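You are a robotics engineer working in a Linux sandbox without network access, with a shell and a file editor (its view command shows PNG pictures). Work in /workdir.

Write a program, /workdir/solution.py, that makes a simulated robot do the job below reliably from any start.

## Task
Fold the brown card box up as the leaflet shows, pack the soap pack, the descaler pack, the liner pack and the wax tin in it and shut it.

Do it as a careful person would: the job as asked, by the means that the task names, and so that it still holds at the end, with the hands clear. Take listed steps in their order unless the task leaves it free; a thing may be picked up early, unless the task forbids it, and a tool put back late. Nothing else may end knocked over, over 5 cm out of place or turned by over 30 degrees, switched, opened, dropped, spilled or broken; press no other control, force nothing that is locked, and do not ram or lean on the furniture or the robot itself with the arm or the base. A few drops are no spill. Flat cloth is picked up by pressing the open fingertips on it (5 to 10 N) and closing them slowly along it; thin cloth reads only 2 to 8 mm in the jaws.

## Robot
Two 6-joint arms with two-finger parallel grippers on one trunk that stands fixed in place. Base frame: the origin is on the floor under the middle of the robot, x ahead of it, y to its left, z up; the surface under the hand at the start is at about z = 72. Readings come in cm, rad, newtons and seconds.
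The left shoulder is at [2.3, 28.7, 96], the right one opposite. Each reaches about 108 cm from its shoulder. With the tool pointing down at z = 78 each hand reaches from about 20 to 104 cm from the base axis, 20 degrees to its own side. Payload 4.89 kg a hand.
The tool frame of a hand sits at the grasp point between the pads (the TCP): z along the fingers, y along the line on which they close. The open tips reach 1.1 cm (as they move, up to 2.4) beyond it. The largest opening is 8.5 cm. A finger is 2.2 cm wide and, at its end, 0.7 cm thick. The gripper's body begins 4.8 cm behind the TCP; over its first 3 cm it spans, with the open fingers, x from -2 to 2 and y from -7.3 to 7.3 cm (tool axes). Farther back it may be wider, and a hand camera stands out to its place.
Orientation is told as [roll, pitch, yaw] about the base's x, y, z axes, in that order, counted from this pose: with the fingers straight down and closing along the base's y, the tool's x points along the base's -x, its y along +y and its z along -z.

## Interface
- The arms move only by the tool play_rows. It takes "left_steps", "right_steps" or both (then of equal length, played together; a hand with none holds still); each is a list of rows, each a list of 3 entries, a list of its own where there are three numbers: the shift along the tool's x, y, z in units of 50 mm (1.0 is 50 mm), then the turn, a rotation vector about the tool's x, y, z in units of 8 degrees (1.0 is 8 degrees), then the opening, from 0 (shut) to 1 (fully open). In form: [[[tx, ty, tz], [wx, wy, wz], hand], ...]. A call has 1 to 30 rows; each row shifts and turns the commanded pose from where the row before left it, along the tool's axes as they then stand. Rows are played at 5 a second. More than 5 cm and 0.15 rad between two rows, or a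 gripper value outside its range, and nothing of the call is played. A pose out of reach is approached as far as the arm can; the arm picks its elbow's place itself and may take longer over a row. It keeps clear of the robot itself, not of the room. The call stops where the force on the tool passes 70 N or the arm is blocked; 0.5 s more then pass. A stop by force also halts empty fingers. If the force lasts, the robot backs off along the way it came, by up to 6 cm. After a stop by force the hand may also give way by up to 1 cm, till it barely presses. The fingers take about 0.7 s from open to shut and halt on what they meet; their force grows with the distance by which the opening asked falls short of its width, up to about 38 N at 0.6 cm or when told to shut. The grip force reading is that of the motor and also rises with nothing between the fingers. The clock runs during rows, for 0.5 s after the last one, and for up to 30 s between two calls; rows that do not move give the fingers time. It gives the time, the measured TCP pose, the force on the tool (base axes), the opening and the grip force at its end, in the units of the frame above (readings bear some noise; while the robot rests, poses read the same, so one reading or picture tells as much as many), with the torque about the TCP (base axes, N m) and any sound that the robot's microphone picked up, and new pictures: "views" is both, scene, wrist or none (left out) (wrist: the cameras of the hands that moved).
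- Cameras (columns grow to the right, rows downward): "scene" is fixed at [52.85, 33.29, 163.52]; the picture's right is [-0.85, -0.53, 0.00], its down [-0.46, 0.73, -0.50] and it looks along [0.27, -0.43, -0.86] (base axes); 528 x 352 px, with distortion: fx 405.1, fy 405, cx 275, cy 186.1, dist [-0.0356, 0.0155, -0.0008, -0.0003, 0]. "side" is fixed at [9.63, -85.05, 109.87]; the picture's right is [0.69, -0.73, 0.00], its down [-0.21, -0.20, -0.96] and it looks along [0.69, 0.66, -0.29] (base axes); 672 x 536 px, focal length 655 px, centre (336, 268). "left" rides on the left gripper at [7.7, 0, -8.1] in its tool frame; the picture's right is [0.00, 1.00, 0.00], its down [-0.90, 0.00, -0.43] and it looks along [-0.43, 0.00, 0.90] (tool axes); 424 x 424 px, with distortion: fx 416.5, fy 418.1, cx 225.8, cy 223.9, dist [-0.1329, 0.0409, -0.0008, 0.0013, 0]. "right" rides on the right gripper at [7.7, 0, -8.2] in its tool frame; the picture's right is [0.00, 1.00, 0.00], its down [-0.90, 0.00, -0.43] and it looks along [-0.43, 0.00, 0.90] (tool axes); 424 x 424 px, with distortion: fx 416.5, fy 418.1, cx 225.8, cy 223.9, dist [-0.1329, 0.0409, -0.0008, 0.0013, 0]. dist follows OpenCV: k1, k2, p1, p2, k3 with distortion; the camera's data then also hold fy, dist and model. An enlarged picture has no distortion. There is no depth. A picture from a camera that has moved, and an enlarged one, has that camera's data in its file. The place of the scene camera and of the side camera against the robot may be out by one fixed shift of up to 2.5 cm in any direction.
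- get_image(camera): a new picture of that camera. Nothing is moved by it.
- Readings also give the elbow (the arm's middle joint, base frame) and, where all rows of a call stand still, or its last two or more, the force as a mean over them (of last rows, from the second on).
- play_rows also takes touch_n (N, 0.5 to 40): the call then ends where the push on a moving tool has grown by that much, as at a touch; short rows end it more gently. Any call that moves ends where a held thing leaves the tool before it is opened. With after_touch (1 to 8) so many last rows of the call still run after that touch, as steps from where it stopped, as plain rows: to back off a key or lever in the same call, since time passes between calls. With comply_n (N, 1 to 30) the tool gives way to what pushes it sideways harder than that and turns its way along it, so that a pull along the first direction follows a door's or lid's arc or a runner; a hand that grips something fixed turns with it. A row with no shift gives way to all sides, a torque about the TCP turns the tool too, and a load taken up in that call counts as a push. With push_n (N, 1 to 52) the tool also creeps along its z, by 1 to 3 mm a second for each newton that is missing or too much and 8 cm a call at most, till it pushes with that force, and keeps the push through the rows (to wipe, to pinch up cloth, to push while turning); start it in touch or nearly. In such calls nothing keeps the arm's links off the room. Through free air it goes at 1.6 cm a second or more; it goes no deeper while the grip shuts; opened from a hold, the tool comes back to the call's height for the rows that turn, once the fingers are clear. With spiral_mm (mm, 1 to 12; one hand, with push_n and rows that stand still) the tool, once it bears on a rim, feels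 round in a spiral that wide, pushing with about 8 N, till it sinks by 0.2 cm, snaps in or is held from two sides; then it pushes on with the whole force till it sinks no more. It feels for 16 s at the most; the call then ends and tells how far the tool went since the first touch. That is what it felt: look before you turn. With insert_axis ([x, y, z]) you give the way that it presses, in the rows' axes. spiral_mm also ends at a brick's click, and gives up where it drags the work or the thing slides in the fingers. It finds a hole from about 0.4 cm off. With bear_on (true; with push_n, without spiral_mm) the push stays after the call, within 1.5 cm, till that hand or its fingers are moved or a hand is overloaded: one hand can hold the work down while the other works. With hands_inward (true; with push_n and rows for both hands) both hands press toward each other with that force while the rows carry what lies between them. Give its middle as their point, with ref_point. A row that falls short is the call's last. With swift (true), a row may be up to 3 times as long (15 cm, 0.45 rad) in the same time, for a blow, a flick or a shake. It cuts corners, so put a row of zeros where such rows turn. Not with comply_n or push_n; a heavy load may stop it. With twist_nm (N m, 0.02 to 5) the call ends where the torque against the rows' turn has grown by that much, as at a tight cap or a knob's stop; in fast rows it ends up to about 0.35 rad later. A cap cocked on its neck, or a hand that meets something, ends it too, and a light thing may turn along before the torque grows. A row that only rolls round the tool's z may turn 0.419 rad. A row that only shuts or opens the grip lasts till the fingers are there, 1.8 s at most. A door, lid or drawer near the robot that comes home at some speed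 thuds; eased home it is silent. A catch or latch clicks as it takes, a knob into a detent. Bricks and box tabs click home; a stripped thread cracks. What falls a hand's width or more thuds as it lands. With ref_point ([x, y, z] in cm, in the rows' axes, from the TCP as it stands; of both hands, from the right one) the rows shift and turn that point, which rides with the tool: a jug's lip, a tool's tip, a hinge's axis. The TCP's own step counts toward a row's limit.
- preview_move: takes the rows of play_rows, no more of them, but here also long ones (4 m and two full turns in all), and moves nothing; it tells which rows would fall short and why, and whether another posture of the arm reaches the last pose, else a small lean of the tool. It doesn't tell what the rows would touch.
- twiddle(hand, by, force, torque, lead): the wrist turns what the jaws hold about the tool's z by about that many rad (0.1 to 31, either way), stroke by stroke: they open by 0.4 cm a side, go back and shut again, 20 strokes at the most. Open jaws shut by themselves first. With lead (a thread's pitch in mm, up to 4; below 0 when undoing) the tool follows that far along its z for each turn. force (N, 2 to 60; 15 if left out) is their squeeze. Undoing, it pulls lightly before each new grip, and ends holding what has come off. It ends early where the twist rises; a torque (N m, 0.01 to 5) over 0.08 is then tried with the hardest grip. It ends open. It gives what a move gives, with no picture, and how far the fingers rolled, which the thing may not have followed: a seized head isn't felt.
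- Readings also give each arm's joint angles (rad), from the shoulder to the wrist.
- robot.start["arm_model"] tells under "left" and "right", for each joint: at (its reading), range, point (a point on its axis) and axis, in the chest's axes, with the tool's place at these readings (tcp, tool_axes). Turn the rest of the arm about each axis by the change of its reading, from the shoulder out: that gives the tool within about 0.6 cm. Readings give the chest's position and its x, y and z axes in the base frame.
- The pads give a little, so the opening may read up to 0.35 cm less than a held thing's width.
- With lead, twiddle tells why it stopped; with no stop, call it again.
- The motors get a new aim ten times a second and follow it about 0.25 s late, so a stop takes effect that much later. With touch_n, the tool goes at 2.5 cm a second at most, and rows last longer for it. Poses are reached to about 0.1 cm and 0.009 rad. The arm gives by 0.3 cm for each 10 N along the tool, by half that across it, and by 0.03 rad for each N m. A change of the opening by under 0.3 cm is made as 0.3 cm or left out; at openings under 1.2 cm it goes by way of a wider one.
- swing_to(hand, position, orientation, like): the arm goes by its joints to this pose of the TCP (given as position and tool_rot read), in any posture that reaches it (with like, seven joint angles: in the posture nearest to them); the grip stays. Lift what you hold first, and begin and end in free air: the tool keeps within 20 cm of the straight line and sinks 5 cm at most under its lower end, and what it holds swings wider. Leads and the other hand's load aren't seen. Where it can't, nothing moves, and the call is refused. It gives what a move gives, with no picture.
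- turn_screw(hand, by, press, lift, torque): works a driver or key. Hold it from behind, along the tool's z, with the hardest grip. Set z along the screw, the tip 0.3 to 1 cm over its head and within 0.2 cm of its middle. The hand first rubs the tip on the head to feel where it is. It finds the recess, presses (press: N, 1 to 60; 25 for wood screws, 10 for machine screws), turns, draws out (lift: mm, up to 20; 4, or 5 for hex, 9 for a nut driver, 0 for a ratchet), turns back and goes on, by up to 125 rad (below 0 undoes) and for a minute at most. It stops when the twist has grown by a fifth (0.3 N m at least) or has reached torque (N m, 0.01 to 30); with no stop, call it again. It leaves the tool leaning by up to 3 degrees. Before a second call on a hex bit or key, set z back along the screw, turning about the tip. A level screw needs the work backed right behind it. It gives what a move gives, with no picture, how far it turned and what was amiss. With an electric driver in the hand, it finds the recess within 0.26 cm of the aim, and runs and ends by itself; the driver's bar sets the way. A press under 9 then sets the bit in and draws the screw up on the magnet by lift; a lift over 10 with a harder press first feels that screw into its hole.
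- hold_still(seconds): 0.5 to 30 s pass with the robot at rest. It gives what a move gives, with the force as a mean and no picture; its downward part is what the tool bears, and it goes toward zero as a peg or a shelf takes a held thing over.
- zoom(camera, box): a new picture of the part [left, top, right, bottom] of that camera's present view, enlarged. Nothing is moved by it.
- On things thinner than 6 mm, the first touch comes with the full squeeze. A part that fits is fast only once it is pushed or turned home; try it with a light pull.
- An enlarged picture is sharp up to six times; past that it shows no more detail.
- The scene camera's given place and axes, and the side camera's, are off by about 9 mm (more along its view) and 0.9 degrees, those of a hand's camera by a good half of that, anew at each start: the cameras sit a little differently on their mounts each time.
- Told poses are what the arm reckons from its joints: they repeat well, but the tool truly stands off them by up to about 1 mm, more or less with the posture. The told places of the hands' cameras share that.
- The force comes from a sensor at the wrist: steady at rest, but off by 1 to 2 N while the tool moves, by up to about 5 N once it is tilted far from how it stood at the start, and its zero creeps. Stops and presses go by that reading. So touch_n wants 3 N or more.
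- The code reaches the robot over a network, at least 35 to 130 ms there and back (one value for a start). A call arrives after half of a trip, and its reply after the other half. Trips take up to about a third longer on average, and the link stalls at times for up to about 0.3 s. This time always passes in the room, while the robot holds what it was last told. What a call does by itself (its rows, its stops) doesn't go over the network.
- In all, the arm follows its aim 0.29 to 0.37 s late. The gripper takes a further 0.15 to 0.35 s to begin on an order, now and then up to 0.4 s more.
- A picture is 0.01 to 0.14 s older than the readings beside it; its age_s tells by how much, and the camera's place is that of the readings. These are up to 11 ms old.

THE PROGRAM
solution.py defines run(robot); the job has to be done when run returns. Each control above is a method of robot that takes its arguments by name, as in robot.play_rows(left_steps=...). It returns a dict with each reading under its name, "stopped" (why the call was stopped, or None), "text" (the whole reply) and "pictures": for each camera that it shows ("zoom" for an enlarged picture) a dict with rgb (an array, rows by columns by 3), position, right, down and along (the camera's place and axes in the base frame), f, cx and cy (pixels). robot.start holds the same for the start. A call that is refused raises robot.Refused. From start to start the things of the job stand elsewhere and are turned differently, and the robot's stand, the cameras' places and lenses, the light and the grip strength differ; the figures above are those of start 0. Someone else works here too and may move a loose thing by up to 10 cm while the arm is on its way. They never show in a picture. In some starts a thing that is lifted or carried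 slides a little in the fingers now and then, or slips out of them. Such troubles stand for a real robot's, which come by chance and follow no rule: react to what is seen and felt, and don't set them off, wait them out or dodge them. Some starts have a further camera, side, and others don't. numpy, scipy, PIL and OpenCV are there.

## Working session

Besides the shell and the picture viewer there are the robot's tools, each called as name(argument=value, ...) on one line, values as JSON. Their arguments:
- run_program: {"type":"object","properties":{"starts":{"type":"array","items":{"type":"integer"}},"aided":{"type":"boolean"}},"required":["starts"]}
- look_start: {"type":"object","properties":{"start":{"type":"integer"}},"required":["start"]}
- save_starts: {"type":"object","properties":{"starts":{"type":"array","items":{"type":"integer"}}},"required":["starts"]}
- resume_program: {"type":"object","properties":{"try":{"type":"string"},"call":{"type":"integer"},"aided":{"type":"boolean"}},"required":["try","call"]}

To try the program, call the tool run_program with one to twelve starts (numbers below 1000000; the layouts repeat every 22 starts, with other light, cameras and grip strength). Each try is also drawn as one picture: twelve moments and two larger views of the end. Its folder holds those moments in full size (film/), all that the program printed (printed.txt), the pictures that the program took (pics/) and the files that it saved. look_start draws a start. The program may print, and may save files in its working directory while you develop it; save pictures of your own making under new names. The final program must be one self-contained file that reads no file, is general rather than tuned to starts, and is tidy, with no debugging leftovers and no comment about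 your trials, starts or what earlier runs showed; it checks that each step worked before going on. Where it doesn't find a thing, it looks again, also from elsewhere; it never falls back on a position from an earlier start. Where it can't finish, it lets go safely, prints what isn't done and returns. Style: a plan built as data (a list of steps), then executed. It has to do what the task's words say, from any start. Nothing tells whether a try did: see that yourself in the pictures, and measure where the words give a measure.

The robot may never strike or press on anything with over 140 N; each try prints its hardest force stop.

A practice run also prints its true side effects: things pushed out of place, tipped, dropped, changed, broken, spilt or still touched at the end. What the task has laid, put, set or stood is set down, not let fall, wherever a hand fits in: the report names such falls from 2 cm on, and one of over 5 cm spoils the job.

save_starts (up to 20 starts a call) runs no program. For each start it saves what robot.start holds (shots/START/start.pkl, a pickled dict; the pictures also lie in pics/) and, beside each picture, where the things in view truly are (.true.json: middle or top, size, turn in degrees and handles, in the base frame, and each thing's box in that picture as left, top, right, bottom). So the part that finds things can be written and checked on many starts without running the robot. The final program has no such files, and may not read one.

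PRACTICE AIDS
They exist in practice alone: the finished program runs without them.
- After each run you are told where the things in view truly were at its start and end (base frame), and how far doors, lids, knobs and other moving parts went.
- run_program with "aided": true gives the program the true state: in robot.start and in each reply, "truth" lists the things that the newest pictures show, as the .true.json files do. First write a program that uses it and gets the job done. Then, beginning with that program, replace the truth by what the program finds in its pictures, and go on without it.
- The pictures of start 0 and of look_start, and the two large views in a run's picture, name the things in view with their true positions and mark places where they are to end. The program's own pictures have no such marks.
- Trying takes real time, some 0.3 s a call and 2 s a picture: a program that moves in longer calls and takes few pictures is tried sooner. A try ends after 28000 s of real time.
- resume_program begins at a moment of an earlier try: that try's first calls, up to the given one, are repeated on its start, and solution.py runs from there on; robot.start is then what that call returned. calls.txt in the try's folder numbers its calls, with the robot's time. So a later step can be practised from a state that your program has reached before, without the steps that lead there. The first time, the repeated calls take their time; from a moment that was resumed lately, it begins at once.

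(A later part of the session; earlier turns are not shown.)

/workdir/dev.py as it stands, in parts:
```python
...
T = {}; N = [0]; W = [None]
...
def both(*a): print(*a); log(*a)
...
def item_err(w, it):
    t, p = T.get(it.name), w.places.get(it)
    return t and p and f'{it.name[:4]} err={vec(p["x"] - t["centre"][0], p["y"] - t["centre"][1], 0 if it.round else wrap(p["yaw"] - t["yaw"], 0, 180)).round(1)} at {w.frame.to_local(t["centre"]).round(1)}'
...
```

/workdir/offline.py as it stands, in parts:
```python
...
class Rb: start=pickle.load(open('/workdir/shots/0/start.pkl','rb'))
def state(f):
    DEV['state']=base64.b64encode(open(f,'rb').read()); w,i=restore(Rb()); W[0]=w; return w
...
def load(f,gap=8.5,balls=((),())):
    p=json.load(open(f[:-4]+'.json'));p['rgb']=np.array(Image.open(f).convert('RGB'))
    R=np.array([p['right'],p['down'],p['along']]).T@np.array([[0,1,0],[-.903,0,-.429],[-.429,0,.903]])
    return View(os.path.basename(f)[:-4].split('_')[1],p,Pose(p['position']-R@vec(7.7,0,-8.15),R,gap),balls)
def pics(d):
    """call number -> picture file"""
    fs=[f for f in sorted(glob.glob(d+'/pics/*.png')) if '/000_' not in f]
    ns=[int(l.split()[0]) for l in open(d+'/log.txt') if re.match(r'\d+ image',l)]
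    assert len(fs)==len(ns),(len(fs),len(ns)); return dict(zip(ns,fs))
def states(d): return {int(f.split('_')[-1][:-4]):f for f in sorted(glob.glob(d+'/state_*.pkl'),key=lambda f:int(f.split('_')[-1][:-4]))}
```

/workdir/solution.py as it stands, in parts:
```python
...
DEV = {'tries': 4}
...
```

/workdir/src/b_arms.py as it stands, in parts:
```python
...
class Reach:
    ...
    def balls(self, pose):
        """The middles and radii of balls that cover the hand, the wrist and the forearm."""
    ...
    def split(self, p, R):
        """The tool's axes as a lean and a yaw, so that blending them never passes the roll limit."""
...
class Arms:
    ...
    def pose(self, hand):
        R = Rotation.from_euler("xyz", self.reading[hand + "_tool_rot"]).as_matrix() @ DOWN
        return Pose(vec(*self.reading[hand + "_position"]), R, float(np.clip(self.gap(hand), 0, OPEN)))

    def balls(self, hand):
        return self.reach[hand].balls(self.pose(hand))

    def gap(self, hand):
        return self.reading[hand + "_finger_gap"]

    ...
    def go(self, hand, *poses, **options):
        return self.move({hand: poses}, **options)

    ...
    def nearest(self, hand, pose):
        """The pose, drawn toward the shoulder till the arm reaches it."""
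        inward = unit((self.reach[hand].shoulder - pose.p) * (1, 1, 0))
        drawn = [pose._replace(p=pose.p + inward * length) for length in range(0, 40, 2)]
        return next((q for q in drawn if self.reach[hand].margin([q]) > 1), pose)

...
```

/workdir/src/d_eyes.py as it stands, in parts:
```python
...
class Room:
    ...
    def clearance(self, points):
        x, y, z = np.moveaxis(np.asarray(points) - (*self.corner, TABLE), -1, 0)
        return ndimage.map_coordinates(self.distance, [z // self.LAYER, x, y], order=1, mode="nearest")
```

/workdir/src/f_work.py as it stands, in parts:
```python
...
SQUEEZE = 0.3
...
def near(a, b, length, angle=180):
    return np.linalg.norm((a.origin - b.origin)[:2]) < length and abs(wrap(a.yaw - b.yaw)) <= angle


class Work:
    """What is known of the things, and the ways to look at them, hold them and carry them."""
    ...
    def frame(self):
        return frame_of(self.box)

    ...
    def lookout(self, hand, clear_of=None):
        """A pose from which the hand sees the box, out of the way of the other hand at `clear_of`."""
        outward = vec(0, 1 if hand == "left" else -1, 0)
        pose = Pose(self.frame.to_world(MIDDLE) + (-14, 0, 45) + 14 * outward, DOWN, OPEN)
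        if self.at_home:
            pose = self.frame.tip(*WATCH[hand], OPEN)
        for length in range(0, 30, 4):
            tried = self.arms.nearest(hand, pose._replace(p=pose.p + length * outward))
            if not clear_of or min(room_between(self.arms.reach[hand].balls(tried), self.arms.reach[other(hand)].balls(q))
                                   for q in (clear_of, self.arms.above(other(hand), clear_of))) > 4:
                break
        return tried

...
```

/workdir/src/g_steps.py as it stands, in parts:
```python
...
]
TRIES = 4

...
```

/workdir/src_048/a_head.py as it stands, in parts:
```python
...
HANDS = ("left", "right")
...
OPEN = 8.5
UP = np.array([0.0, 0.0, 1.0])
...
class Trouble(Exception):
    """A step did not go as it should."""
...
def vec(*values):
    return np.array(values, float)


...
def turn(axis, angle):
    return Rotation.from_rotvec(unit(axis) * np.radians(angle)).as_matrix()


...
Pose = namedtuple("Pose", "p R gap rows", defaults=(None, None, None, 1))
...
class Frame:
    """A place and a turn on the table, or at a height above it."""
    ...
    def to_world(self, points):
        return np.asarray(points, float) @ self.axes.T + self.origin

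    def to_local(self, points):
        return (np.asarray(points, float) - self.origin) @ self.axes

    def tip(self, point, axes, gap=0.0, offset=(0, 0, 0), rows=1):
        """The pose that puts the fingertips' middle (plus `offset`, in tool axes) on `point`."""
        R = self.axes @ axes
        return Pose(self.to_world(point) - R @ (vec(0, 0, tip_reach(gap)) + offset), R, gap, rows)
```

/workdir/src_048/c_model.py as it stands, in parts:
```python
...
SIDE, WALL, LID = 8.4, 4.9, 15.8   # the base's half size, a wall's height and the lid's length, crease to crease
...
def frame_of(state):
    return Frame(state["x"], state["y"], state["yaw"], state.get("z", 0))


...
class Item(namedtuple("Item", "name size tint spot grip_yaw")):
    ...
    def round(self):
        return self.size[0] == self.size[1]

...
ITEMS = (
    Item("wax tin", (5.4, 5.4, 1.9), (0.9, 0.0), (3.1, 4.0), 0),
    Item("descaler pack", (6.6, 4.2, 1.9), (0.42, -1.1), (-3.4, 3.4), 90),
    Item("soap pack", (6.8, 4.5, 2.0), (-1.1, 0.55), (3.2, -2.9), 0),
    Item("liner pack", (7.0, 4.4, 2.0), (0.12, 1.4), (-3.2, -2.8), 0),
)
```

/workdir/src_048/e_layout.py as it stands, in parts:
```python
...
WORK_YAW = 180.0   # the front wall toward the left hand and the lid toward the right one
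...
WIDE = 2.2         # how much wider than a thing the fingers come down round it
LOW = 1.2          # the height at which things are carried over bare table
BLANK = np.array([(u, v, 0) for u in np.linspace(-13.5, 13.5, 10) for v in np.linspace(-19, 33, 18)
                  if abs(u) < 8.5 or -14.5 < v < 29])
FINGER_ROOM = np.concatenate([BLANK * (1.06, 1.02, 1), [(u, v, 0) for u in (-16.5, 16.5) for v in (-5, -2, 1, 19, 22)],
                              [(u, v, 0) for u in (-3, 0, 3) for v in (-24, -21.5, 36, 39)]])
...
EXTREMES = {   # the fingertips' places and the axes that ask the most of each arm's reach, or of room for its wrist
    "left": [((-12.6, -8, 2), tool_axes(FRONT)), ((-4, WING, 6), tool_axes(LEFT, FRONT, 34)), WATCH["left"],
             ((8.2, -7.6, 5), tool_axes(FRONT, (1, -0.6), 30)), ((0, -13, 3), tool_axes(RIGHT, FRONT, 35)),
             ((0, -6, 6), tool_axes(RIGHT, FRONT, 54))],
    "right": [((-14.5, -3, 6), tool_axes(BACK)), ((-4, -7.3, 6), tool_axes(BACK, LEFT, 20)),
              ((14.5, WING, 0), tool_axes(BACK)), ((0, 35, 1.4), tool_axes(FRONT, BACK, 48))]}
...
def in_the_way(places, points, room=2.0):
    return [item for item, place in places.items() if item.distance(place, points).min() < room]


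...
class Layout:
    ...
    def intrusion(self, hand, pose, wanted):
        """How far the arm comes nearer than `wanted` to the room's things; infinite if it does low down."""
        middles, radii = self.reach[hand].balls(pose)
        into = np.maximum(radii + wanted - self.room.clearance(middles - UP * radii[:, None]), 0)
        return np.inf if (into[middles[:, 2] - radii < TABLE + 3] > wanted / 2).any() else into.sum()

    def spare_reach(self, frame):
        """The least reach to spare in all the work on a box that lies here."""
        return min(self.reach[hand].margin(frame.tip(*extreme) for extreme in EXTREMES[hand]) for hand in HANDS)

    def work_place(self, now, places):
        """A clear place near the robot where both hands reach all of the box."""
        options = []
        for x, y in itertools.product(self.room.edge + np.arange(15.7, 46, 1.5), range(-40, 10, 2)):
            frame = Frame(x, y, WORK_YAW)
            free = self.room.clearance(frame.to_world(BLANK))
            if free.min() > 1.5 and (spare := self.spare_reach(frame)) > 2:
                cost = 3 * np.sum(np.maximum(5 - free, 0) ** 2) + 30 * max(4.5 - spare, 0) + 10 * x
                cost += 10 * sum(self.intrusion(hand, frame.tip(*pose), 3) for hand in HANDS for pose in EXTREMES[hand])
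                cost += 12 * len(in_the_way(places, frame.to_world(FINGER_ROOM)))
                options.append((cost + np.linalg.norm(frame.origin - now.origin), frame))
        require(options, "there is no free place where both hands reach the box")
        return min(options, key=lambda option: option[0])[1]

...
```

```bash
cd /workdir; grep -h "home" runs/04[689]_start*/printed.txt /dev/null | cut -c1-36 | paste -sd' ' | fold -w 200; for d in runs/04[689]_start*; do echo -n "${d#runs/}:$(grep -h home $d/printed.txt | cut -c7-32) "; done | fold -w 220; echo; cat > t_home.py <<'E'
from offline import *
import sys
d='runs/'+sys.argv[1];sts=states(d);n=int(d.split('start')[-1])
Rb.start=pickle.load(open(f'/workdir/shots/{n%22}/start.pkl','rb'))
w=state(sts[list(sts)[1]]);L=w.layout;rod=vec(*T['lift rod']['centre'][:2])
out=[]
for x,y in itertools.product(L.room.edge+np.arange(15.7,46,1.5),range(-40,10,2)):
    fr=Frame(x,y,WORK_YAW);free=L.room.clearance(fr.to_world(BLANK));spare=L.spare_reach(fr)
    if free.min()>1.5 and spare>2:
        I=[L.intrusion(h,fr.tip(*p),3) for h in HANDS for p in EXTREMES[h]]
        c=3*np.sum(np.maximum(5-free,0)**2)+30*max(4.5-spare,0)+10*x+10*sum(I)+12*len(in_the_way(w.places,fr.to_world(FINGER_ROOM)))+np.linalg.norm(fr.origin-w.frame.origin)
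        r=99
        for p in EXTREMES['left']:
            m,ra=L.reach['left'].balls(fr.tip(*p));dz=np.maximum(m[:,2]-92.8,0);r=min(r,(np.hypot(np.hypot(*(m[:,:2]-rod).T),dz)-ra-.6).min())
        out.append((c,x,y,free.min(),spare,r,np.round(I,1)))
for o in sorted(out,key=lambda o:o[0])[:int(sys.argv[2])]: print(np.round(o[:6],1),o[6])
E
python3 t_home.py 049_start58 40
```

```text
  home [ 65.4 -16. ] edge 49.7 wax     home [ 58.4 -18. ] edge 39.7 wax     home [ 61.4 -20. ] edge 45.7 wax     home [ 56.9 -10. ] edge 39.7 wax     home [ 66.4 -14. ] edge 50.7 wax     home [ 60.4 -
20. ] edge 44.7 wax     home [ 60.4 -20. ] edge 44.7 wax     home [ 58.4 -20. ] edge 39.7 wax     home [ 65.4 -16. ] edge 49.7 wax     home [ 58.4 -20. ] edge 39.7 wax     home [ 58.4 -22. ] edge 39.7
 wax     home [ 57.4 -18. ] edge 35.7 wax     home [ 58.4 -22. ] edge 39.7 wax     home [ 57.9 -18. ] edge 34.7 wax     home [ 57.9 -10. ] edge 34.7 wax     home [ 58.4 -18. ] edge 39.7 wax     home [
 60.4 -20. ] edge 44.7 wax     home [ 57.9 -10. ] edge 40.7 wax     home [ 57.9 -22. ] edge 25.7 wax     home [ 57.4 -20. ] edge 29.7 wax     home [ 61.4 -20. ] edge 45.7 wax     home [ 58.4 -20. ] ed
ge 39.7 wax     home [ 65.4 -16. ] edge 49.7 wax     home [ 58.4 -20. ] edge 39.7 wax     home [ 58.4 -22. ] edge 39.7 wax     home [ 65.4 -16. ] edge 49.7 wax     home [ 65.4 -14. ] edge 49.7 wax    
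 home [ 57.9 -22. ] edge 40.7 wax     home [55.4 -4. ] edge 39.7 wax  er   home [ 70.4 -10. ] edge 54.7 wax     home [ 65.4 -16. ] edge 49.7 wax     home [ 65.4 -16. ] edge 49.7 wax     home [ 61.4 -2
0. ] edge 45.7 wax     home [ 66.4 -14. ] edge 50.7 wax     home [ 59.4 -14. ] edge 25.7 wax     home [ 59.9 -18. ] edge 39.7 wax  
046_start1: [ 65.4 -16. ] edge 49.7 w 046_start10: [ 58.4 -18. ] edge 39.7 w 046_start11: [ 61.4 -20. ] edge 45.7 w 046_start12: [ 56.9 -10. ] edge 39.7 w 046_start13: [ 66.4 -14. ] edge 50.7 w 046_start16: [ 60.4 -20. ]
 edge 44.7 w 046_start18: [ 60.4 -20. ] edge 44.7 w 046_start19: [ 58.4 -20. ] edge 39.7 w 046_start20: [ 65.4 -16. ] edge 49.7 w 046_start21: [ 58.4 -20. ] edge 39.7 w 046_start4: [ 58.4 -22. ] edge 39.7 w 046_start6: [
 57.4 -18. ] edge 35.7 w 048_start26: [ 58.4 -22. ] edge 39.7 w 048_start28: [ 57.9 -18. ] edge 34.7 w 048_start31: [ 57.9 -10. ] edge 34.7 w 048_start32: [ 58.4 -18. ] edge 39.7 w 048_start33: [ 60.4 -20. ] edge 44.7 w 
048_start34: [ 57.9 -10. ] edge 40.7 w 048_start36: [ 57.9 -22. ] edge 25.7 w 048_start37: [ 57.4 -20. ] edge 29.7 w 048_start40: [ 61.4 -20. ] edge 45.7 w 048_start41: [ 58.4 -20. ] edge 39.7 w 048_start42: [ 65.4 -16. 
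] edge 49.7 w 048_start43: [ 58.4 -20. ] edge 39.7 w 049_start22: [ 58.4 -22. ] edge 39.7 w 049_start23: [ 65.4 -16. ] edge 49.7 w 049_start24: [ 65.4 -14. ] edge 49.7 w 049_start25: [ 57.9 -22. ] edge 40.7 w 049_start27
: [55.4 -4. ] edge 39.7 wax 049_start29: [ 70.4 -10. ] edge 54.7 w 049_start30: [ 65.4 -16. ] edge 49.7 w 049_start35: [ 65.4 -16. ] edge 49.7 w 049_start38: [ 61.4 -20. ] edge 45.7 w 049_start39: [ 66.4 -14. ] edge 50.7
 w 049_start58: [ 59.4 -14. ] edge 25.7 w 049_start63: [ 59.9 -18. ] edge 39.7 w 
[1606.3   59.4  -14.     8.2    5.5   -1.5] [ 0.   0.   0.   3.2 28.2 28.9  0.   0.   0.  33.8]
[1639.6   57.9  -14.     8.     3.9   -0.2] [ 0.   0.   0.   3.5 30.7 30.4  0.   0.   0.  32.4]
[1641.1   62.4  -12.     9.1    7.4   -3.5] [ 0.   0.   0.   8.6 28.3 29.1  1.6  0.   0.  26.8]
[1651.6   60.9  -12.    10.6    7.5   -2.2] [ 0.   0.   0.   8.5 29.5 30.1  0.   0.   0.  28.8]
[1675.    59.4  -12.    10.2    5.9   -0.8] [ 0.   0.   0.   8.6 31.6 31.4  0.   0.   0.  29.1]
[1676.9   62.4  -14.     9.1    6.    -4.1] [ 0.   0.   0.   3.1 26.3 34.2  1.4  0.   0.  33.1]
[1685.6   62.4  -16.     7.7    4.5   -3.2] [ 0.   0.   0.   0.8 24.7 32.6  0.2  0.   0.  40.8]
[1686.7   60.9  -14.     8.7    7.    -2.8] [ 0.   0.   0.   3.1 27.1 36.   0.   0.   0.  34.5]
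[1690.8   60.9  -16.     6.9    5.5   -2.4] [ 0.   0.   0.   0.7 25.6 34.1  0.   0.   0.  40.8]
[1695.    60.9  -10.    10.6    8.    -0.9] [ 0.   0.   0.  14.  31.6 32.5  0.   0.   0.  23. ]
[1703.4   59.4  -18.     4.4    4.8   -0.5] [ 0.   0.   0.   0.  23.8 32.7  0.   0.   0.  47.7]
[1703.8   59.4  -16.     6.3    5.1   -1.4] [ 0.   0.   0.   0.9 26.4 36.3  0.   0.   0.  40.5]
[1709.4   60.9  -18.     5.3    4.    -1.2] [ 0.   0.   0.   0.  22.4 29.9  0.   0.   0.  49.4]
[1714.7   62.4  -10.     9.1    8.6   -2. ] [ 0.   0.   0.  14.1 31.4 32.7  1.6  0.   0.  21.7]
[1718.    56.4  -14.     8.     2.3    1.2] [ 0.   0.   0.   4.1 32.2 32.   0.   0.   0.  33.4]
[1725.1   63.9  -14.     7.6    4.9   -5.2] [ 0.8  0.   0.   3.2 25.9 34.3  5.4  0.5  0.  31.4]
[1726.4   59.4  -20.     2.8    3.4    0.7] [ 0.   0.   0.   0.  20.  27.5  0.   0.   0.  54.3]
[1726.4   62.4  -18.     6.3    3.    -1.7] [ 0.   0.   0.   0.  21.1 28.4  0.2  0.   0.  49.2]
[1731.    57.9  -12.    10.     4.4    0.5] [ 0.   0.   0.   9.  34.7 34.2  0.   0.   0.  29.7]
[1735.7   57.9  -16.     6.     3.5   -0.2] [ 0.   0.   0.   1.2 27.9 36.8  0.   0.   0.  39.8]
[1736.    60.9  -20.     4.     2.4    0.1] [ 0.   0.   0.   0.  18.4 24.9  0.   0.   0.  56.3]
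[1740.1   59.4  -10.    12.1    6.5    0.4] [ 0.   0.   0.  14.  34.6 34.1  0.   0.   0.  24.4]
[1746.9   63.9  -16.     7.6    3.4   -3.4] [ 0.8  0.   0.   0.8 23.9 32.5  2.9  0.5  0.  39.2]
[1761.8   63.9  -12.     7.6    6.3   -4.7] [ 0.8  0.   0.   8.6 28.1 36.6  5.8  0.5  0.  24.5]
[1761.8   57.9  -18.     4.     3.3    0.4] [ 0.   0.   0.   0.  25.1 34.   0.   0.   0.  48.4]
[1769.2   57.9  -20.     2.1    3.1    1.4] [ 0.   0.   0.   0.  21.9 29.4  0.   0.   0.  55.2]
[1771.2   63.9  -10.     7.6    7.8   -2.9] [ 0.8  0.   0.  14.1 31.6 31.4  5.8  0.5  0.  21.5]
[1779.5   60.9   -8.    10.6    8.4    0.3] [ 0.   0.   0.  19.5 35.5 34.5  0.   0.   0.  19.8]
[1784.    62.4   -8.     9.1    8.3   -1.1] [ 0.   0.   0.  19.5 33.8 34.5  1.6  0.   0.  18.9]
[1791.1   57.9  -10.    12.     5.     1.7] [ 0.   0.   0.  14.4 36.9 36.8  0.   0.   0.  25.5]
[1810.9   56.4  -12.    10.     2.8    1.9] [ 0.   0.   0.   9.5 36.  35.9  0.   0.   0.  31. ]
[1820.8   59.4   -8.    11.2    7.2    1.7] [ 0.   0.   0.  19.2 38.2 37.   0.   0.   0.  20.6]
[1841.6   56.4  -10.    12.     3.5    3. ] [ 0.   0.   0.  15.1 37.7 38.   0.   0.   0.  26.3]
[1855.4   57.9   -8.    11.     5.7    3. ] [ 0.   0.   0.  19.8 39.9 39.1  0.   0.   0.  21.1]
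[1868.1   63.9   -8.     7.6    8.1   -2.3] [ 0.8  0.   0.  19.5 34.9 34.7  5.8  0.5  0.  19. ]
[1880.5   65.4  -14.     6.1    3.8   -4.8] [ 4.2  0.   0.   3.2 26.  34.6 13.2  2.   0.  30.2]
[1885.6   56.4   -8.    11.     4.2    4.3] [ 0.   0.   0.  20.7 40.2 39.9  0.   0.   0.  22.6]
[1892.6   65.4  -12.     6.1    5.3   -5.1] [ 4.2  0.   0.   8.6 27.7 36.1 14.1  2.   0.  23.7]
[1895.3   65.4  -10.     6.1    6.7   -3.3] [ 4.2  0.   0.  14.1 30.8 30.8 14.1  2.   0.  20.5]
[1901.9   65.4  -16.     6.1    2.4   -3. ] [ 4.2  0.   0.   0.9 23.7 32.8  9.2  2.   0.  38.7]
```

```bash
cd /workdir; cat > t_home2.py <<'E'
from offline import *
import sys
for d in sorted(sum((glob.glob('runs/'+a) for a in sys.argv[1:]),[]),key=lambda d:int(d.split('start')[-1])%22):
    sts=states(d);n=int(d.split('start')[-1])
    if len(sts)<3: continue
    Rb.start=pickle.load(open(f'/workdir/shots/{n%22}/start.pkl','rb'))
    T.clear();state(sts[list(sts)[-1]])
    if 'lift rod' not in T: continue
    rod=vec(*T['lift rod']['centre'][:2])
    w=state(sts[list(sts)[1]]);L=w.layout
    if L.room.edge>44: continue
    out=[]
    for x,y in itertools.product(L.room.edge+np.arange(15.7,46,1.5),range(-40,10,2)):
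        if x>64 or x<52: continue
        fr=Frame(x,y,WORK_YAW);free=L.room.clearance(fr.to_world(BLANK))
        if free.min()>1.5 and (spare:=L.spare_reach(fr))>2:
            I=sum(L.intrusion(h,fr.tip(*p),3) for h in HANDS for p in EXTREMES[h])
            c=3*np.sum(np.maximum(5-free,0)**2)+12*len(in_the_way(w.places,fr.to_world(FINGER_ROOM)))+np.linalg.norm(fr.origin-w.frame.origin)
            r=99
            for p in EXTREMES['left']:
                m,ra=L.reach['left'].balls(fr.tip(*p));dz=np.maximum(m[:,2]-92.8,0);r=min(r,(np.hypot(np.hypot(*(m[:,:2]-rod).T),dz)-ra-.6).min())
            out.append((x,y,free.min(),spare,r,c,I))
    o=np.array(out);x,y,fm,sp,r,c,I=o.T
    print(d[5:].ljust(12),n%22,*[np.round(o[np.argmin(k),:5],1) for k in (c+30*np.maximum(4.5-sp,0)+10*x+10*I, c+30*np.maximum(3.5-sp,0)+30*x+10*I, c+30*np.maximum(3.5-sp,0)+20*x+4*I)],flush=True)
E
python3 t_home2.py '04[689]_*'
```

```text
049_start22  0 [ 58.4 -22.   14.    2.5  16.3] [ 58.4 -22.   14.    2.5  16.3] [ 58.4 -22.   14.    2.5  16.3]
049_start25  3 [ 57.9 -22.   14.2   2.8  16.7] [ 57.9 -22.   14.2   2.8  16.7] [ 57.9 -22.   14.2   2.8  16.7]
048_start26  4 [ 58.4 -22.   14.    2.5  16.3] [ 58.4 -22.   14.    2.5  16.3] [ 58.4 -22.   14.    2.5  16.3]
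046_start4   4 [ 58.4 -22.   13.6   2.5  16.3] [ 58.4 -22.   13.6   2.5  16.3] [ 58.4 -22.   13.6   2.5  16.3]
049_start27  5 [55.4 -4.  13.1  4.9 25.4] [55.4 -8.  10.   3.2 26.3] [55.4 -8.  10.   3.2 26.3]
046_start6   6 [ 57.4 -18.    7.1   2.7  18.5] [ 57.4 -18.    7.1   2.7  18.5] [ 57.4 -16.    9.1   3.   17.5]
048_start28  6 [ 57.9 -18.    7.    3.3  18.2] [ 56.4 -14.   11.2   2.3  17.3] [ 57.9 -18.    7.    3.3  18.2]
048_start31  9 [ 57.9 -10.    9.6   5.   18.2] [ 56.4 -10.   10.2   3.5  19.2] [ 56.4 -10.   10.2   3.5  19.2]
046_start10  10 [ 58.4 -18.    8.7   3.8  21.3] [ 56.9 -18.    9.6   2.2  22.3] [ 58.4 -18.    8.7   3.8  21.3]
048_start32  10 [ 58.4 -18.    8.7   3.8  21.3] [ 56.9 -18.    9.6   2.2  22.3] [ 58.4 -18.    8.7   3.8  21.3]
048_start34  12 [ 57.9 -10.   11.5   5.   22. ] [ 56.4 -10.   12.3   3.5  23.1] [ 56.4 -10.   12.3   3.5  23.1]
046_start12  12 [ 56.9 -10.   12.    4.   22.7] [ 55.4 -10.   12.9   2.5  23.9] [ 55.4 -10.   12.9   2.5  23.9]
049_start58  14 [ 59.4 -14.    8.2   5.5  -1.5] [ 57.9 -14.    8.    3.9  -0.1] [ 57.9 -14.    8.    3.9  -0.1]
048_start36  14 [ 57.9 -22.   14.    2.8   2.6] [ 57.9 -22.   14.    2.8   2.6] [ 57.9 -22.   14.    2.8   2.6]
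048_start37  15 [ 57.4 -20.    6.8   2.6  12.6] [ 57.4 -20.    6.8   2.6  12.6] [ 57.4 -20.    6.8   2.6  12.6]
049_start63  19 [ 59.9 -18.    7.6   4.6  11.7] [ 58.4 -20.    5.3   3.6  12.5] [ 58.4 -20.    5.3   3.6  12.5]
046_start19  19 [ 58.4 -20.   17.1   3.6  12.5] [ 58.4 -20.   17.1   3.6  12.5] [ 58.4 -20.   17.1   3.6  12.5]
048_start41  19 [ 58.4 -20.   17.1   3.6  12.5] [ 58.4 -20.   17.1   3.6  12.5] [ 58.4 -20.   17.1   3.6  12.5]
048_start43  21 [ 58.4 -20.   17.2   3.6  12.5] [ 56.9 -20.   18.    2.   13.8] [ 58.4 -20.   17.2   3.6  12.5]
046_start21  21 [ 58.4 -20.   18.    3.6  12.5] [ 56.9 -22.   19.6   2.   13.5] [ 56.9 -22.   19.6   2.   13.5]
```

```bash
cd /workdir; cat > t_off.py <<'E'
import glob,pickle,numpy as np,sys
for d in sorted(sum((glob.glob('runs/'+a) for a in sys.argv[1:]),[])):
    fs=sorted(glob.glob(d+'/state_*.pkl'),key=lambda f:int(f.split('_')[-1][:-4]))
    S=[pickle.load(open(f,'rb')) for f in fs]
    if len(S)<10: continue
    h=S[2]['home'];o=lambda s:(round(s['box']['x']-h[0],1),round(s['box']['y']-h[1],1),round((s['box']['yaw']-h[2]+180)%360-180))
    print(d[5:],*[tuple(map(float,o(S[k]))) for k in (2,8,9,-1)],{k[:7]:round(v) for k,v in S[2]['box'].items() if 'side' in k})
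E
python3 t_off.py '04[89]_*'
```

```text
048_start26 (-0.0, -0.3, -1.0) (0.3, -0.4, 0.0) (0.8, -0.9, 0.0) (1.8, -1.1, 2.0) {'right s': 57, 'left si': 0}
048_start28 (0.1, 0.0, 1.0) (0.6, -0.2, 2.0) (0.9, -0.4, 1.0) (1.6, -0.3, 2.0) {'right s': 0, 'left si': 58}
048_start31 (-0.2, -0.0, 0.0) (0.2, -0.1, 0.0) (0.2, -0.0, 0.0) (1.1, 0.2, 2.0) {'right s': 57, 'left si': 0}
048_start32 (-0.1, 0.0, -1.0) (0.3, -0.3, -1.0) (0.4, -0.5, -1.0) (1.3, -0.4, 1.0) {'right s': 57, 'left si': 0}
048_start33 (0.2, -0.1, -1.0) (0.5, -0.2, 0.0) (0.6, -0.3, 0.0) (1.6, -0.3, 1.0) {'right s': 56, 'left si': 0}
048_start34 (0.2, 0.1, -1.0) (0.5, -0.1, -1.0) (0.7, -0.6, -1.0) (1.7, -0.6, 1.0) {'right s': 56, 'left si': 0}
048_start36 (0.1, -0.3, 1.0) (0.7, -0.6, 1.0) (1.1, -1.0, 1.0) (1.9, -0.9, 3.0) {'right s': 0, 'left si': 58}
048_start37 (-0.1, 0.5, 0.0) (0.1, 0.4, 0.0) (0.3, 0.1, 0.0) (1.1, 0.1, 1.0) {'right s': 59, 'left si': 0}
048_start40 (-0.0, 0.1, 1.0) (0.7, -0.3, 2.0) (1.1, -0.8, 1.0) (2.2, -0.9, 4.0) {'right s': 0, 'left si': 58}
048_start41 (0.3, -0.4, 1.0) (0.6, -0.5, 1.0) (0.9, -0.8, 1.0) (1.8, -0.7, 3.0) {'right s': 0, 'left si': 59}
048_start42 (0.0, -0.1, -1.0) (0.4, -0.3, 0.0) (1.1, -0.6, 0.0) (1.8, -0.5, 2.0) {'right s': 57, 'left si': 0}
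048_start43 (-0.1, 0.0, -1.0) (0.0, -0.1, -1.0) (0.4, -0.3, -1.0) (1.7, -0.4, 0.0) {'right s': 58, 'left si': 0}
049_start22 (0.0, -0.0, -1.0) (0.5, -0.2, 0.0) (0.8, -0.7, -1.0) (1.7, -0.7, 1.0) {'right s': 55, 'left si': 0}
049_start23 (0.3, -0.2, 1.0) (0.8, -0.4, 1.0) (1.1, -0.7, 1.0) (1.9, -0.7, 3.0) {'right s': 0, 'left si': 58}
049_start24 (-0.2, -0.1, -1.0) (0.1, -0.3, 0.0) (0.4, -0.5, 0.0) (1.3, -0.4, 0.0) {'right s': 58, 'left si': 0}
049_start25 (0.2, -0.1, 1.0) (0.9, -0.0, 1.0) (1.4, -0.5, 2.0) (2.5, -0.5, 4.0) {'right s': 0, 'left si': 58}
049_start27 (0.3, 0.1, -1.0) (0.7, -0.1, -1.0) (1.0, -0.3, -1.0) (2.0, -0.3, 0.0) {'right s': 56, 'left si': 0}
049_start29 (0.3, -0.0, -1.0) (0.6, -0.1, 0.0) (1.0, -0.5, -1.0) (1.9, -0.3, 1.0) {'right s': 57, 'left si': 0}
049_start30 (0.3, -0.2, -1.0) (0.6, -0.3, 0.0) (1.1, -0.7, 0.0) (2.1, -0.7, 0.0) {'right s': 55, 'left si': 0}
049_start35 (0.4, 0.1, -1.0) (0.7, -0.1, 0.0) (0.9, -0.3, 0.0) (1.8, -0.1, 2.0) {'right s': 57, 'left si': 0}
049_start38 (0.2, -0.0, -1.0) (0.6, -0.2, 0.0) (0.8, -0.8, -1.0) (2.0, -0.6, 2.0) {'right s': 55, 'left si': 0}
049_start39 (0.3, -0.2, 1.0) (0.8, -0.3, 2.0) (1.3, -0.6, 2.0) (2.3, -0.6, 5.0) {'right s': 0, 'left si': 59}
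049_start58 (0.1, -0.4, 1.0) (0.4, -0.6, 2.0) (0.7, -0.7, 2.0) (1.5, -0.4, 4.0) {'right s': -1, 'left si': 57}
049_start63 (-0.1, -0.1, 1.0) (0.5, -0.2, 1.0) (0.7, -0.6, 1.0) (1.6, -0.4, 4.0) {'right s': 0, 'left si': 58}
```

```bash
cd /workdir; cat t_conf.py; python3 - <<'E'
from offline import *
p=pics('runs/049_start22');print(p[271])
im=Image.open(p[271]).resize((848,848));im.save('v/c271.png')
E
python3 t_share.py '049_*' | cut -c1-200 | tail -30
```

```text
import sys
exec(open('/workdir/offline.py').read())
ims=[]
for d in sorted(glob.glob('/workdir/runs/048_*')):
    sts=states(d);P=pics(d);ks=list(sts);L=open(d+'/log.txt').read().split('\n')
    for i,l in enumerate(L):
        m=re.match(r"   fit (.*?) (\d\.\d\d) (\{.*'z'.*\})",l)
        if not m or 'fit box' not in L[i-3]: continue
        n=int(L[i-1].split()[0]); k=max(k for k in ks if k<n); w=state(sts[k])
        h=os.path.basename(P[n])[:-4].split('_')[1]
        if float(L[i-3].split()[2])>.7: continue
        b=w.arms.reach[h].balls(pose_of(P[n],4.4)); o=[]
        for balls in (((),()),b):
            v=load(P[n-2],8.5,balls); s,q=w.eyes.fit(box_parts,w.box,PLACE,[v],brownness,(12,6)); o.append(f'{q:.2f} {vec(*(s[k]-w.box[k] for k in PLACE))}')
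        mv=[]
        for dx,dy in((2,0),(0,2),(0,-2),(-4,3),(0,6)):
            st={**w.box,'x':w.box['x']+dx,'y':w.box['y']+dy}; s,q=w.eyes.fit(box_parts,st,PLACE,[v],brownness,(12,6)); mv.append(f'{q:.2f}/{np.hypot(s["x"]-st["x"],s["y"]-st["y"]):.1f}')
        print(d[-7:],n-2,h,' | '.join(o),'moved:',*mv)
        im=v.picture['rgb'].copy(); im[np.isnan(v.colour[...,0])]+=np.uint8((50,0,0)); ims.append(im[::2,::2])
ims=(ims+[ims[0]*0]*12)[:12]
Image.fromarray(np.vstack([np.hstack(ims[:6]),np.hstack(ims[6:])])).save('/workdir/v/conf.png')
runs/049_start22/pics/317_left.png
    0.63 049_start35 220 wax  {'x': 0.05, 'y': -0.06}
    0.69 049_start29 249 soap {'x': 0.19, 'y': -0.17, 'yaw': -0.41}
    0.69 049_start30 272 line {'x': 0.03, 'y': -0.27, 'yaw': 0.95}
    0.7 049_start29 264 line {'x': 0.21, 'y': -0.36, 'yaw': 0.31}
   big 0.1 049_start35 260 soap {'x': -0.19, 'y': -0.6, 'yaw': -7.76}
   big 0.84 049_start30 212 wax  {'x': 0.04, 'y': -0.45}
   big 0.7 049_start29 264 line {'x': 0.21, 'y': -0.36, 'yaw': 0.31}
   big 0.78 049_start23 267 soap {'x': -0.04, 'y': -0.41, 'yaw': 0.31}
   big 0.72 049_start29 218 wax  {'x': 0.18, 'y': -0.29}
   big 0.92 049_start27 228 desc {'x': 0.02, 'y': 0.32, 'yaw': -0.5}
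locate 79 median 0.95
    0.0 049_start22 297 line {'x': 0.0, 'y': 0.0, 'yaw': 0.0}
    0.06 049_start29 271 line {'x': 0.0, 'y': 0.0, 'yaw': -0.0}
    0.17 049_start24 334 line {'x': -0.0, 'y': 0.01, 'yaw': -1.89}
    0.46 049_start35 236 wax  {'x': -0.14, 'y': -0.03}
    0.49 049_start24 258 wax  {'x': -0.08, 'y': 0.15}
    0.5 049_start27 250 soap {'x': -0.06, 'y': 0.02, 'yaw': -1.65}
    0.51 049_start23 274 soap {'x': -0.08, 'y': 0.01, 'yaw': 1.59}
    0.53 049_start63 270 desc {'x': -0.09, 'y': -0.06, 'yaw': 0.59}
    0.57 049_start27 219 wax  {'x': 0.1, 'y': -0.1}
inbox 48 median 0.61
    0.42 049_start29  soap {'x': -0.11, 'y': 0.67, 'yaw': -0.7}
    0.47 049_start24  wax  {'x': -0.2, 'y': -0.08}
    0.51 049_start24  line {'x': -0.24, 'y': -0.06, 'yaw': -0.33}
    0.51 049_start30  wax  {'x': 0.07, 'y': -0.0}
    0.52 049_start58  line {'x': -0.06, 'y': 0.77, 'yaw': 2.95}
    0.53 049_start27  line {'x': 0.08, 'y': -0.03, 'yaw': 0.2}
    0.53 049_start35  soap {'x': 0.02, 'y': 0.65, 'yaw': -1.68}
    0.53 049_start38  wax  {'x': 0.07, 'y': -0.03}
    0.54 049_start25  line {'x': 0.22, 'y': -0.11, 'yaw': 0.56}
```

View /workdir/v/c271.png

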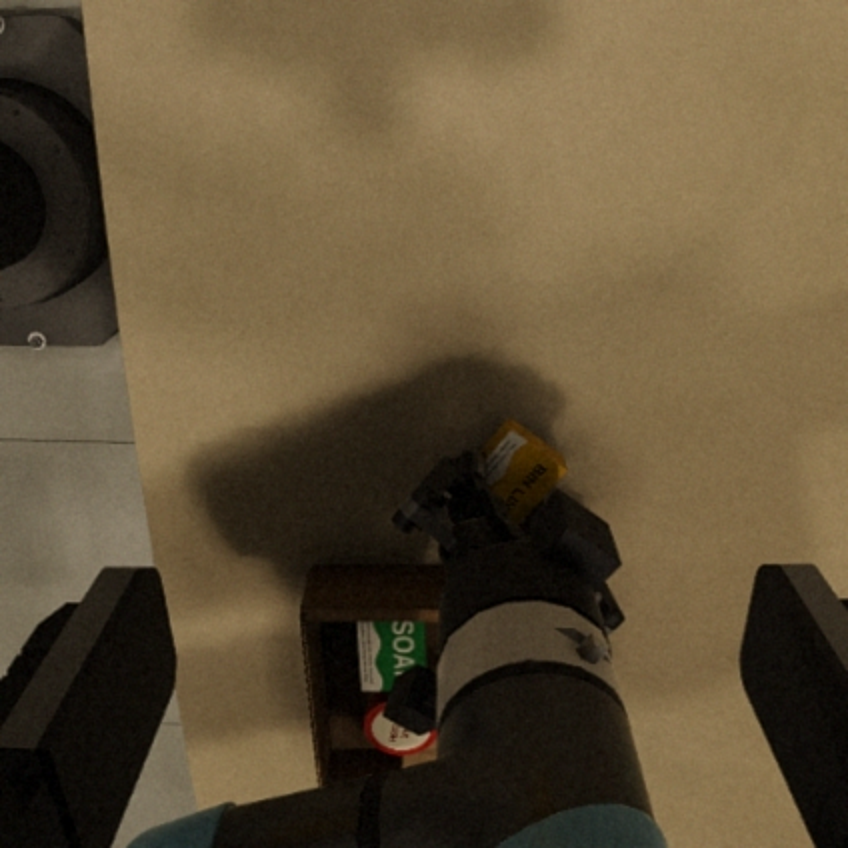

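```bash
cd /workdir; grep -n "held thing left" runs/04[689]_*/log.txt | grep -v "g=0\.\|^.*bring the\|pack the" | cut -c1-210 | head -20; echo; grep -n "held thing left\|not in the fingers\|not seen on its\|does not lie" runs/04[689]_*/printed.txt | cut -c1-200
```

```text
runs/046_start16/log.txt:439:295 t=732 11rows |l [-7.78 -2.86  6.66] F[0 0 0] g=4.13/0  ['stopped in row 6 (left hand): the held thing left the tool; the commanded pose is now the measured one']
runs/048_start26/log.txt:312:223 t=602 10rows |l [ -2.93 -14.52   1.87] F[ 0  0 -1] g=5.24/6  ['stopped in row 8 (left hand): the held thing left the tool; the commanded pose is now the measured one']
runs/048_start32/log.txt:382:262 t=687 16rows |l [ -6.43 -14.23   2.08] F[ 0 -1  3] g=4.08/0  ['stopped in row 16 (left hand): the held thing left the tool; the commanded pose is now the measured one']
runs/049_start24/log.txt:312:224 t=587 10rows |r [  1.76 -15.92   1.86] F[1 0 0] g=5.11/0  ['stopped in row 7 (right hand): the held thing left the tool; the commanded pose is now the measured one']
runs/049_start24/log.txt:410:285 t=722 19rows |l [-30.89 -26.19  12.76] F[ 0 -1 -1] g=6.44/0  ['stopped in row 5 (left hand): the held thing left the tool; the commanded pose is now the measured one']
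runs/049_start58/log.txt:55:32 t=69 23rows |l [43.74  0.12  3.27] F[0 0 0] g=3.92/0  ['stopped in row 8 (left hand): the held thing left the tool; the commanded pose is now the measured one']
runs/049_start58/log.txt:93:53 t=108 19rows |l [50.97  2.33  1.98] F[-1  0  1] g=3.92/0  ['stopped in row 8 (left hand): the held thing left the tool; the commanded pose is now the measured one']
runs/049_start63/log.txt:41:23 t=43 30rows |l [32.1  -1.24  1.91] F[0 0 0] g=3.89/0  ['stopped in row 6 (left hand): the held thing left the tool; the commanded pose is now the measured one']

runs/046_start16/printed.txt:34:pack the wax tin: the wax tin is not in the fingers
runs/046_start16/printed.txt:47:pack the liner pack: stopped in row 6 (left hand): the held thing left the tool; the commanded pose is now the measured one
runs/048_start26/printed.txt:34:pack the wax tin: stopped in row 8 (left hand): the held thing left the tool; the commanded pose is now the measured one
runs/048_start32/printed.txt:43:pack the liner pack: stopped in row 16 (left hand): the held thing left the tool; the commanded pose is now the measured one
runs/048_start34/printed.txt:39:pack the descaler pack: the descaler pack is not in the fingers
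runs/048_start41/printed.txt:46:pack the liner pack: the liner pack is not seen on its spot
runs/049_start24/printed.txt:34:pack the wax tin: stopped in row 7 (right hand): the held thing left the tool; the commanded pose is now the measured one
runs/049_start24/printed.txt:45:pack the soap pack: stopped in row 5 (left hand): the held thing left the tool; the commanded pose is now the measured one
runs/049_start58/printed.txt:8:bring the box to where both hands reach it: stopped in row 8 (left hand): the held thing left the tool; the commanded pose is now the measured one
runs/049_start58/printed.txt:11:bring the box to where both hands reach it: stopped in row 8 (left hand): the held thing left the tool; the commanded pose is now the measured one
runs/049_start63/printed.txt:6:bring the box to where both hands reach it: stopped in row 6 (left hand): the held thing left the tool; the commanded pose is now the measured one
```

```bash
cd /workdir; sed -n 44,60p runs/046_start16/printed.txt | cut -c1-200; sed -n 432,475p runs/046_start16/log.txt | cut -c1-200 | grep -v image; echo; sed -n 42,54p runs/049_start24/printed.txt | cut -c1-200; sed -n 405,414p runs/049_start24/log.txt | cut -c1-220
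```

```text
  [285] seen err=(0.07,-0.27,0.3)
[285] pack the liner pack
  [289] take line err=[0.3 0.  0.5] at [-26.1 -27.2   1. ] left tilt 0 w 4.4
pack the liner pack: stopped in row 6 (left hand): the held thing left the tool; the commanded pose is now the measured one
  [299] seen err=(0.06,-0.29,0.2) lid=0/-5
  [315] take line err=[ 0.   0.  -0.4] at [-13.5  -3.2   1. ] right tilt 0 w 7.0
  [322] located line err=[0.1 0.  0.2] at [-21.6  -8.6   1. ]
  [326] take line err=[ 0.1 -0.1 -0.1] at [-21.5  -8.6   1. ] right tilt 0 w 4.4
  [337] seen err=(0.06,-0.23,0.2)
[337] lift the lid
  [350] seen err=(0.07,-0.31,-0.6) bw=0/26
[350] shut the lid
  [370] seen err=(0.01,-0.10,-0.4) bw=88/87 lid=95/89 flap=85/86 rbe=90/95 lbe=90/95
[370] take the hands away
end 371 calls 3240 s sim 916.7
290 t=722 13rows |l [-14.58  -2.92   3.31] F[0 0 0] g=4.35/8  
291 t=726 17rows |l [-14.58  -2.91   3.31] F[0 0 0] g=4.35/8  
   fit box 0.83 {'x': -0.02, 'y': 0.02, 'yaw': 0.03}
293 t=730 17rows |l [-14.58  -2.91   3.31] F[0 0 0] g=4.35/8  
   fit liner pack 0.88 {'x': -0.12, 'y': -0.1, 'yaw': -0.53, 'z': 0.09}
295 t=732 11rows |l [-7.78 -2.86  6.66] F[0 0 0] g=4.13/0  ['stopped in row 6 (left hand): the held thing left the tool; the commanded pose is now the measured one']
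296 t=735 11rows |l [-7.73 -2.86 13.81] F[0 0 0] g=5.04/0  
297 t=740 19rows  
   fit box 0.90 {'x': -0.01, 'y': 0.03, 'yaw': 0.0}
   fit box 0.94 {'x': -0.0, 'y': -0.05, 'yaw': -0.06, 'fw': -1.76, 'wt': 0.71, 'iw': 0.0, 'bw': 0.25, 'lid': -0.4, 'flap': 0.7, 'rs': -0.41, 'rw': 1.65, 'rbe': 1.51, 'rfe': 0.0, 'ls': -0.2, 'lw': -0.0
  [299] seen err=(0.06,-0.29,0.2) lid=0/-5
300 t=745 20rows  
303 t=748 8rows  
306 t=752 15rows  
309 t=754 8rows  
   fit liner pack 0.89 {'x': -0.46, 'y': -0.39, 'yaw': 3.04}
   fit liner pack 0.13 {'x': -0.28, 'y': -0.87, 'yaw': 4.47}
   fit liner pack 0.26 {'x': 2.69, 'y': 0.03, 'yaw': -15.34}
   fit liner pack 0.22 {'x': -0.11, 'y': -2.63, 'yaw': -38.21}
   fit liner pack 0.00 {'x': 0.0, 'y': 0.0, 'yaw': 0.0}
312 t=760 20rows |r [-13.87  -3.1    5.16] F[-1  0  0] g=8.51/0  
   fit liner pack 0.64 {'x': -0.35, 'y': 0.06, 'yaw': -2.61}
314 t=762 9rows |r [-13.55  -3.24   1.16] F[1 0 1] g=8.51/0  
315 t=766 10rows |r [-13.54  -3.24   0.69] F[1 0 1] g=6.91/7  
  [315] take line err=[ 0.   0.  -0.4] at [-13.5  -3.2   1. ] right tilt 0 w 7.0
316 t=768 8rows |r [-21.57  -8.6    1.87] F[0 0 0] g=6.91/7  
   fit liner pack 0.98 {'x': 0.06, 'y': -0.05, 'yaw': 0.07, 'z': -0.12}
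318 t=770 5rows |r [-21.61  -8.68   1.86] F[0 0 0] g=6.91/8  
319 t=772 4rows |r [-21.64  -8.68   0.68] F[0 0 1] g=6.91/7  ["stopped in row 4 (right hand): the force on the tool changed by as much as was asked; the commanded pose now lies on the row's line, as f
320 t=775 11rows |r [-21.61  -8.68   7.89] F[0 0 0] g=7.6/0  

  [280] seen err=(-0.16,-0.25,-0.4)
[280] pack the soap pack
  [284] take soap err=[ 0.   0.  -0.5] at [-30.8 -26.2   1. ] left tilt 32 w 6.8
pack the soap pack: stopped in row 5 (left hand): the held thing left the tool; the commanded pose is now the measured one
  [289] seen err=(-0.15,-0.23,-0.4)
  [305] take soap err=[0.  0.  0.5] at [-30.8 -26.1   1. ] left tilt 32 w 6.8
  [310] located soap err=[-0.  -0.2  0.1] at [-18.8 -21.4   1. ]
  [314] take soap err=[-0.  -0.1 -0.1] at [-18.7 -21.3   1. ] left tilt 0 w 4.5
  [325] seen err=(-0.16,-0.23,-0.4)
[325] pack the liner pack
  [329] take line err=[-0.2 -0.1  0. ] at [-31.   -4.2   1. ] right tilt 20 w 7.0
  [334] located line err=[-0.1 -0.  -0. ] at [-22.7   2.5   1. ]
  [338] take line err=[ 0.  -0.1 -0.1] at [-22.6   2.5   1. ] right tilt 0 w 4.4
282 image {'camera': 'left'}
   fit soap pack 0.96 {'x': 0.21, 'y': -0.04, 'yaw': 0.43}
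283 t=717 9rows |l [-30.65 -26.33   1.58] F[0 0 0] g=8.51/0  
284 t=720 10rows |l [-30.92 -26.27   1.17] F[0 0 0] g=6.81/21  
  [284] take soap err=[ 0.   0.  -0.5] at [-30.8 -26.2   1. ] left tilt 32 w 6.8
285 t=722 19rows |l [-30.89 -26.19  12.76] F[ 0 -1 -1] g=6.44/0  ['stopped in row 5 (left hand): the held thing left the tool; the commanded pose is now the measured one']
286 t=726 11rows |l [-30.74 -26.24  20.07] F[-1  0  0] g=7.44/0  
287 t=730 20rows  
288 image {'camera': 'left'}
289 image {'camera': 'right'}
```

```bash
cd /workdir; cp -r src src_049; python3 - <<'E'
import re
def sub(f,a,b):
    s=open(f).read(); assert s.count(a)==1,(f,a,s.count(a)); open(f,'w').write(s.replace(a,b))
sub('src/e_layout.py',"LOW = 1.2 ","LOW = 1.6 ")
sub('src/e_layout.py',"30 * max(4.5 - spare, 0) + 10 * x","30 * max(3.5 - spare, 0) + 20 * x")
sub('src/e_layout.py',"cost += 10 * sum(self.intrusion(","cost += 4 * sum(self.intrusion(")
sub('src/f_work.py',"""            tried = self.arms.nearest(hand, pose._replace(p=pose.p + length * outward))
""","""            leaning = turn(np.cross(UP, outward), length) @ pose.R   # a degree a centimetre keeps the box in view
            tried = self.arms.nearest(hand, Pose(pose.p + length * outward, leaning, OPEN))
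""")
sub('src/g_steps.py',"TRIES = 4","TRIES = 6")
E
cat > x_drop.py <<'E'

_carry0 = Work.carry
DROPPED = set()
def carry(self, grip, places):
    item = self.load[0]
    if item in DROPPED or not DEV['cur'].startswith('pack') or not near(frame_of(places[-1]), self.frame, 6) or len(places) < 2:
        return _carry0(self, grip, places)
    DROPPED.add(item)
    seed = int(abs(self.box['x']) * 1000) + ITEMS.index(item)
    D = [-1.0, 0.6, 1.5, 2.5, 3.5][seed % 5]
    way = []
    for a, b in zip(places, places[1:]):
        way.append(a)
        for k in np.linspace(0, 1, 60):
            p = {n: a[n] + (b[n] - a[n]) * k for n in ('x', 'y', 'z', 'yaw')}
            if abs(self.frame.to_local(frame_of(p).origin)[:2]).max() < SIDE - D: break
        else: continue
        break
    _carry0(self, grip, way + [p])
    self.arms.go(grip.hand, Pose(gap=grip.width + .8, rows=6), Pose(gap=grip.width - SQUEEZE, rows=6))
    both(f'  [{N[0]}] DROP {item.name[:4]} D={D} from', self.frame.to_local(frame_of(p).origin).round(1), 'gap', self.arms.gap(grip.hand))
    raise Trouble('test drop')
Work.carry = carry
_review = Work.review
def review(self):
    _review(self)
    for i in ITEMS:
        if i in DROPPED and i not in self.packed: both(f'  [{N[0]}] after review', item_err(self, i), 'tilt', T[i.name].get('tilt'), 'z', self.places[i]['z'])
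Work.review = review
E
python3 dry.py 0 5 14 17 | cut -c1-700
```

```text
0 xe=40 [55.7 -8. ] t=907 lil0 [L6 hi0 z1.6 0s] wal0 [L48 hi16 z6.0 1s] del0 [L33 hi12 z6.0 1s] sor20 [L22 hi0 z1.6 0s] sor0 [L34 hi13 z6.0 1s] lil0 [L25 hi13 z5.8 1s] cpu=9 ['ap=0.4 raise_side']
5 xe=40 [55.7 -6. ] t=881 wal0 [L4 hi0 z1.6 0s] wal0 [L34 hi16 z5.8 1s] del0 [L56 hi13 z5.8 1s] sol0 [L43 hi12 z5.8 1s] lil0 [L47 hi11 z6.0 1s] cpu=9 []
14 xe=25 [54.2 -6. ] t=936 wal0 [L35 hi0 z1.6 0s] sor0 [L8 hi0 z1.6 0s] lil0 [L58 hi0 z1.6 1s] war0 [L25 hi13 z6.0 0s] del0 [L18 hi12 z6.0 1s] sor0 [L31 hi13 z5.8 1s] lil0 [L36 hi12 z6.0 1s] cpu=9 ['room=-1.2 hold/raise_side ball16 at [53. 27. 99.] r5.5 rod [58. 30.]', 'room=-1.2 hold/raise_side ball16 at [53. 27. 95.] r5.5 rod [58. 30.]', 'room=-1.2 raise_edge/raise_side ball16 at [53. 27. 94.] r5.5 rod [58. 30.]', 'room=-0.9 raise_edge/raise_side ball16 at [53. 27. 94.] r5.5 rod [58. 30.]', 'room=-0.6 raise_edge/raise_side ball16 at [52. 27. 94.] r5.5 rod [58. 30.]', 'room=-0.2 raise_edge/raise_side ball16 at [52. 27. 94.] r5.5 rod [58. 30.]', 'room=-1.2 raise_side ball16 at [53. 27. 94.] 
17 xe=50 [ 65.7 -14. ] t=931 wal0 [L8 hi0 z1.6 0s] der0 [L47 hi0 z1.6 0s] wal0 [L32 hi18 z5.8 0s] der0 [L49 hi11 z6.0 1s] sol32 [L13 hi0 z1.6 0s] sor0 [L27 hi12 z6.0 1s] lir0 [L22 hi12 z6.0 1s] cpu=9 []
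```

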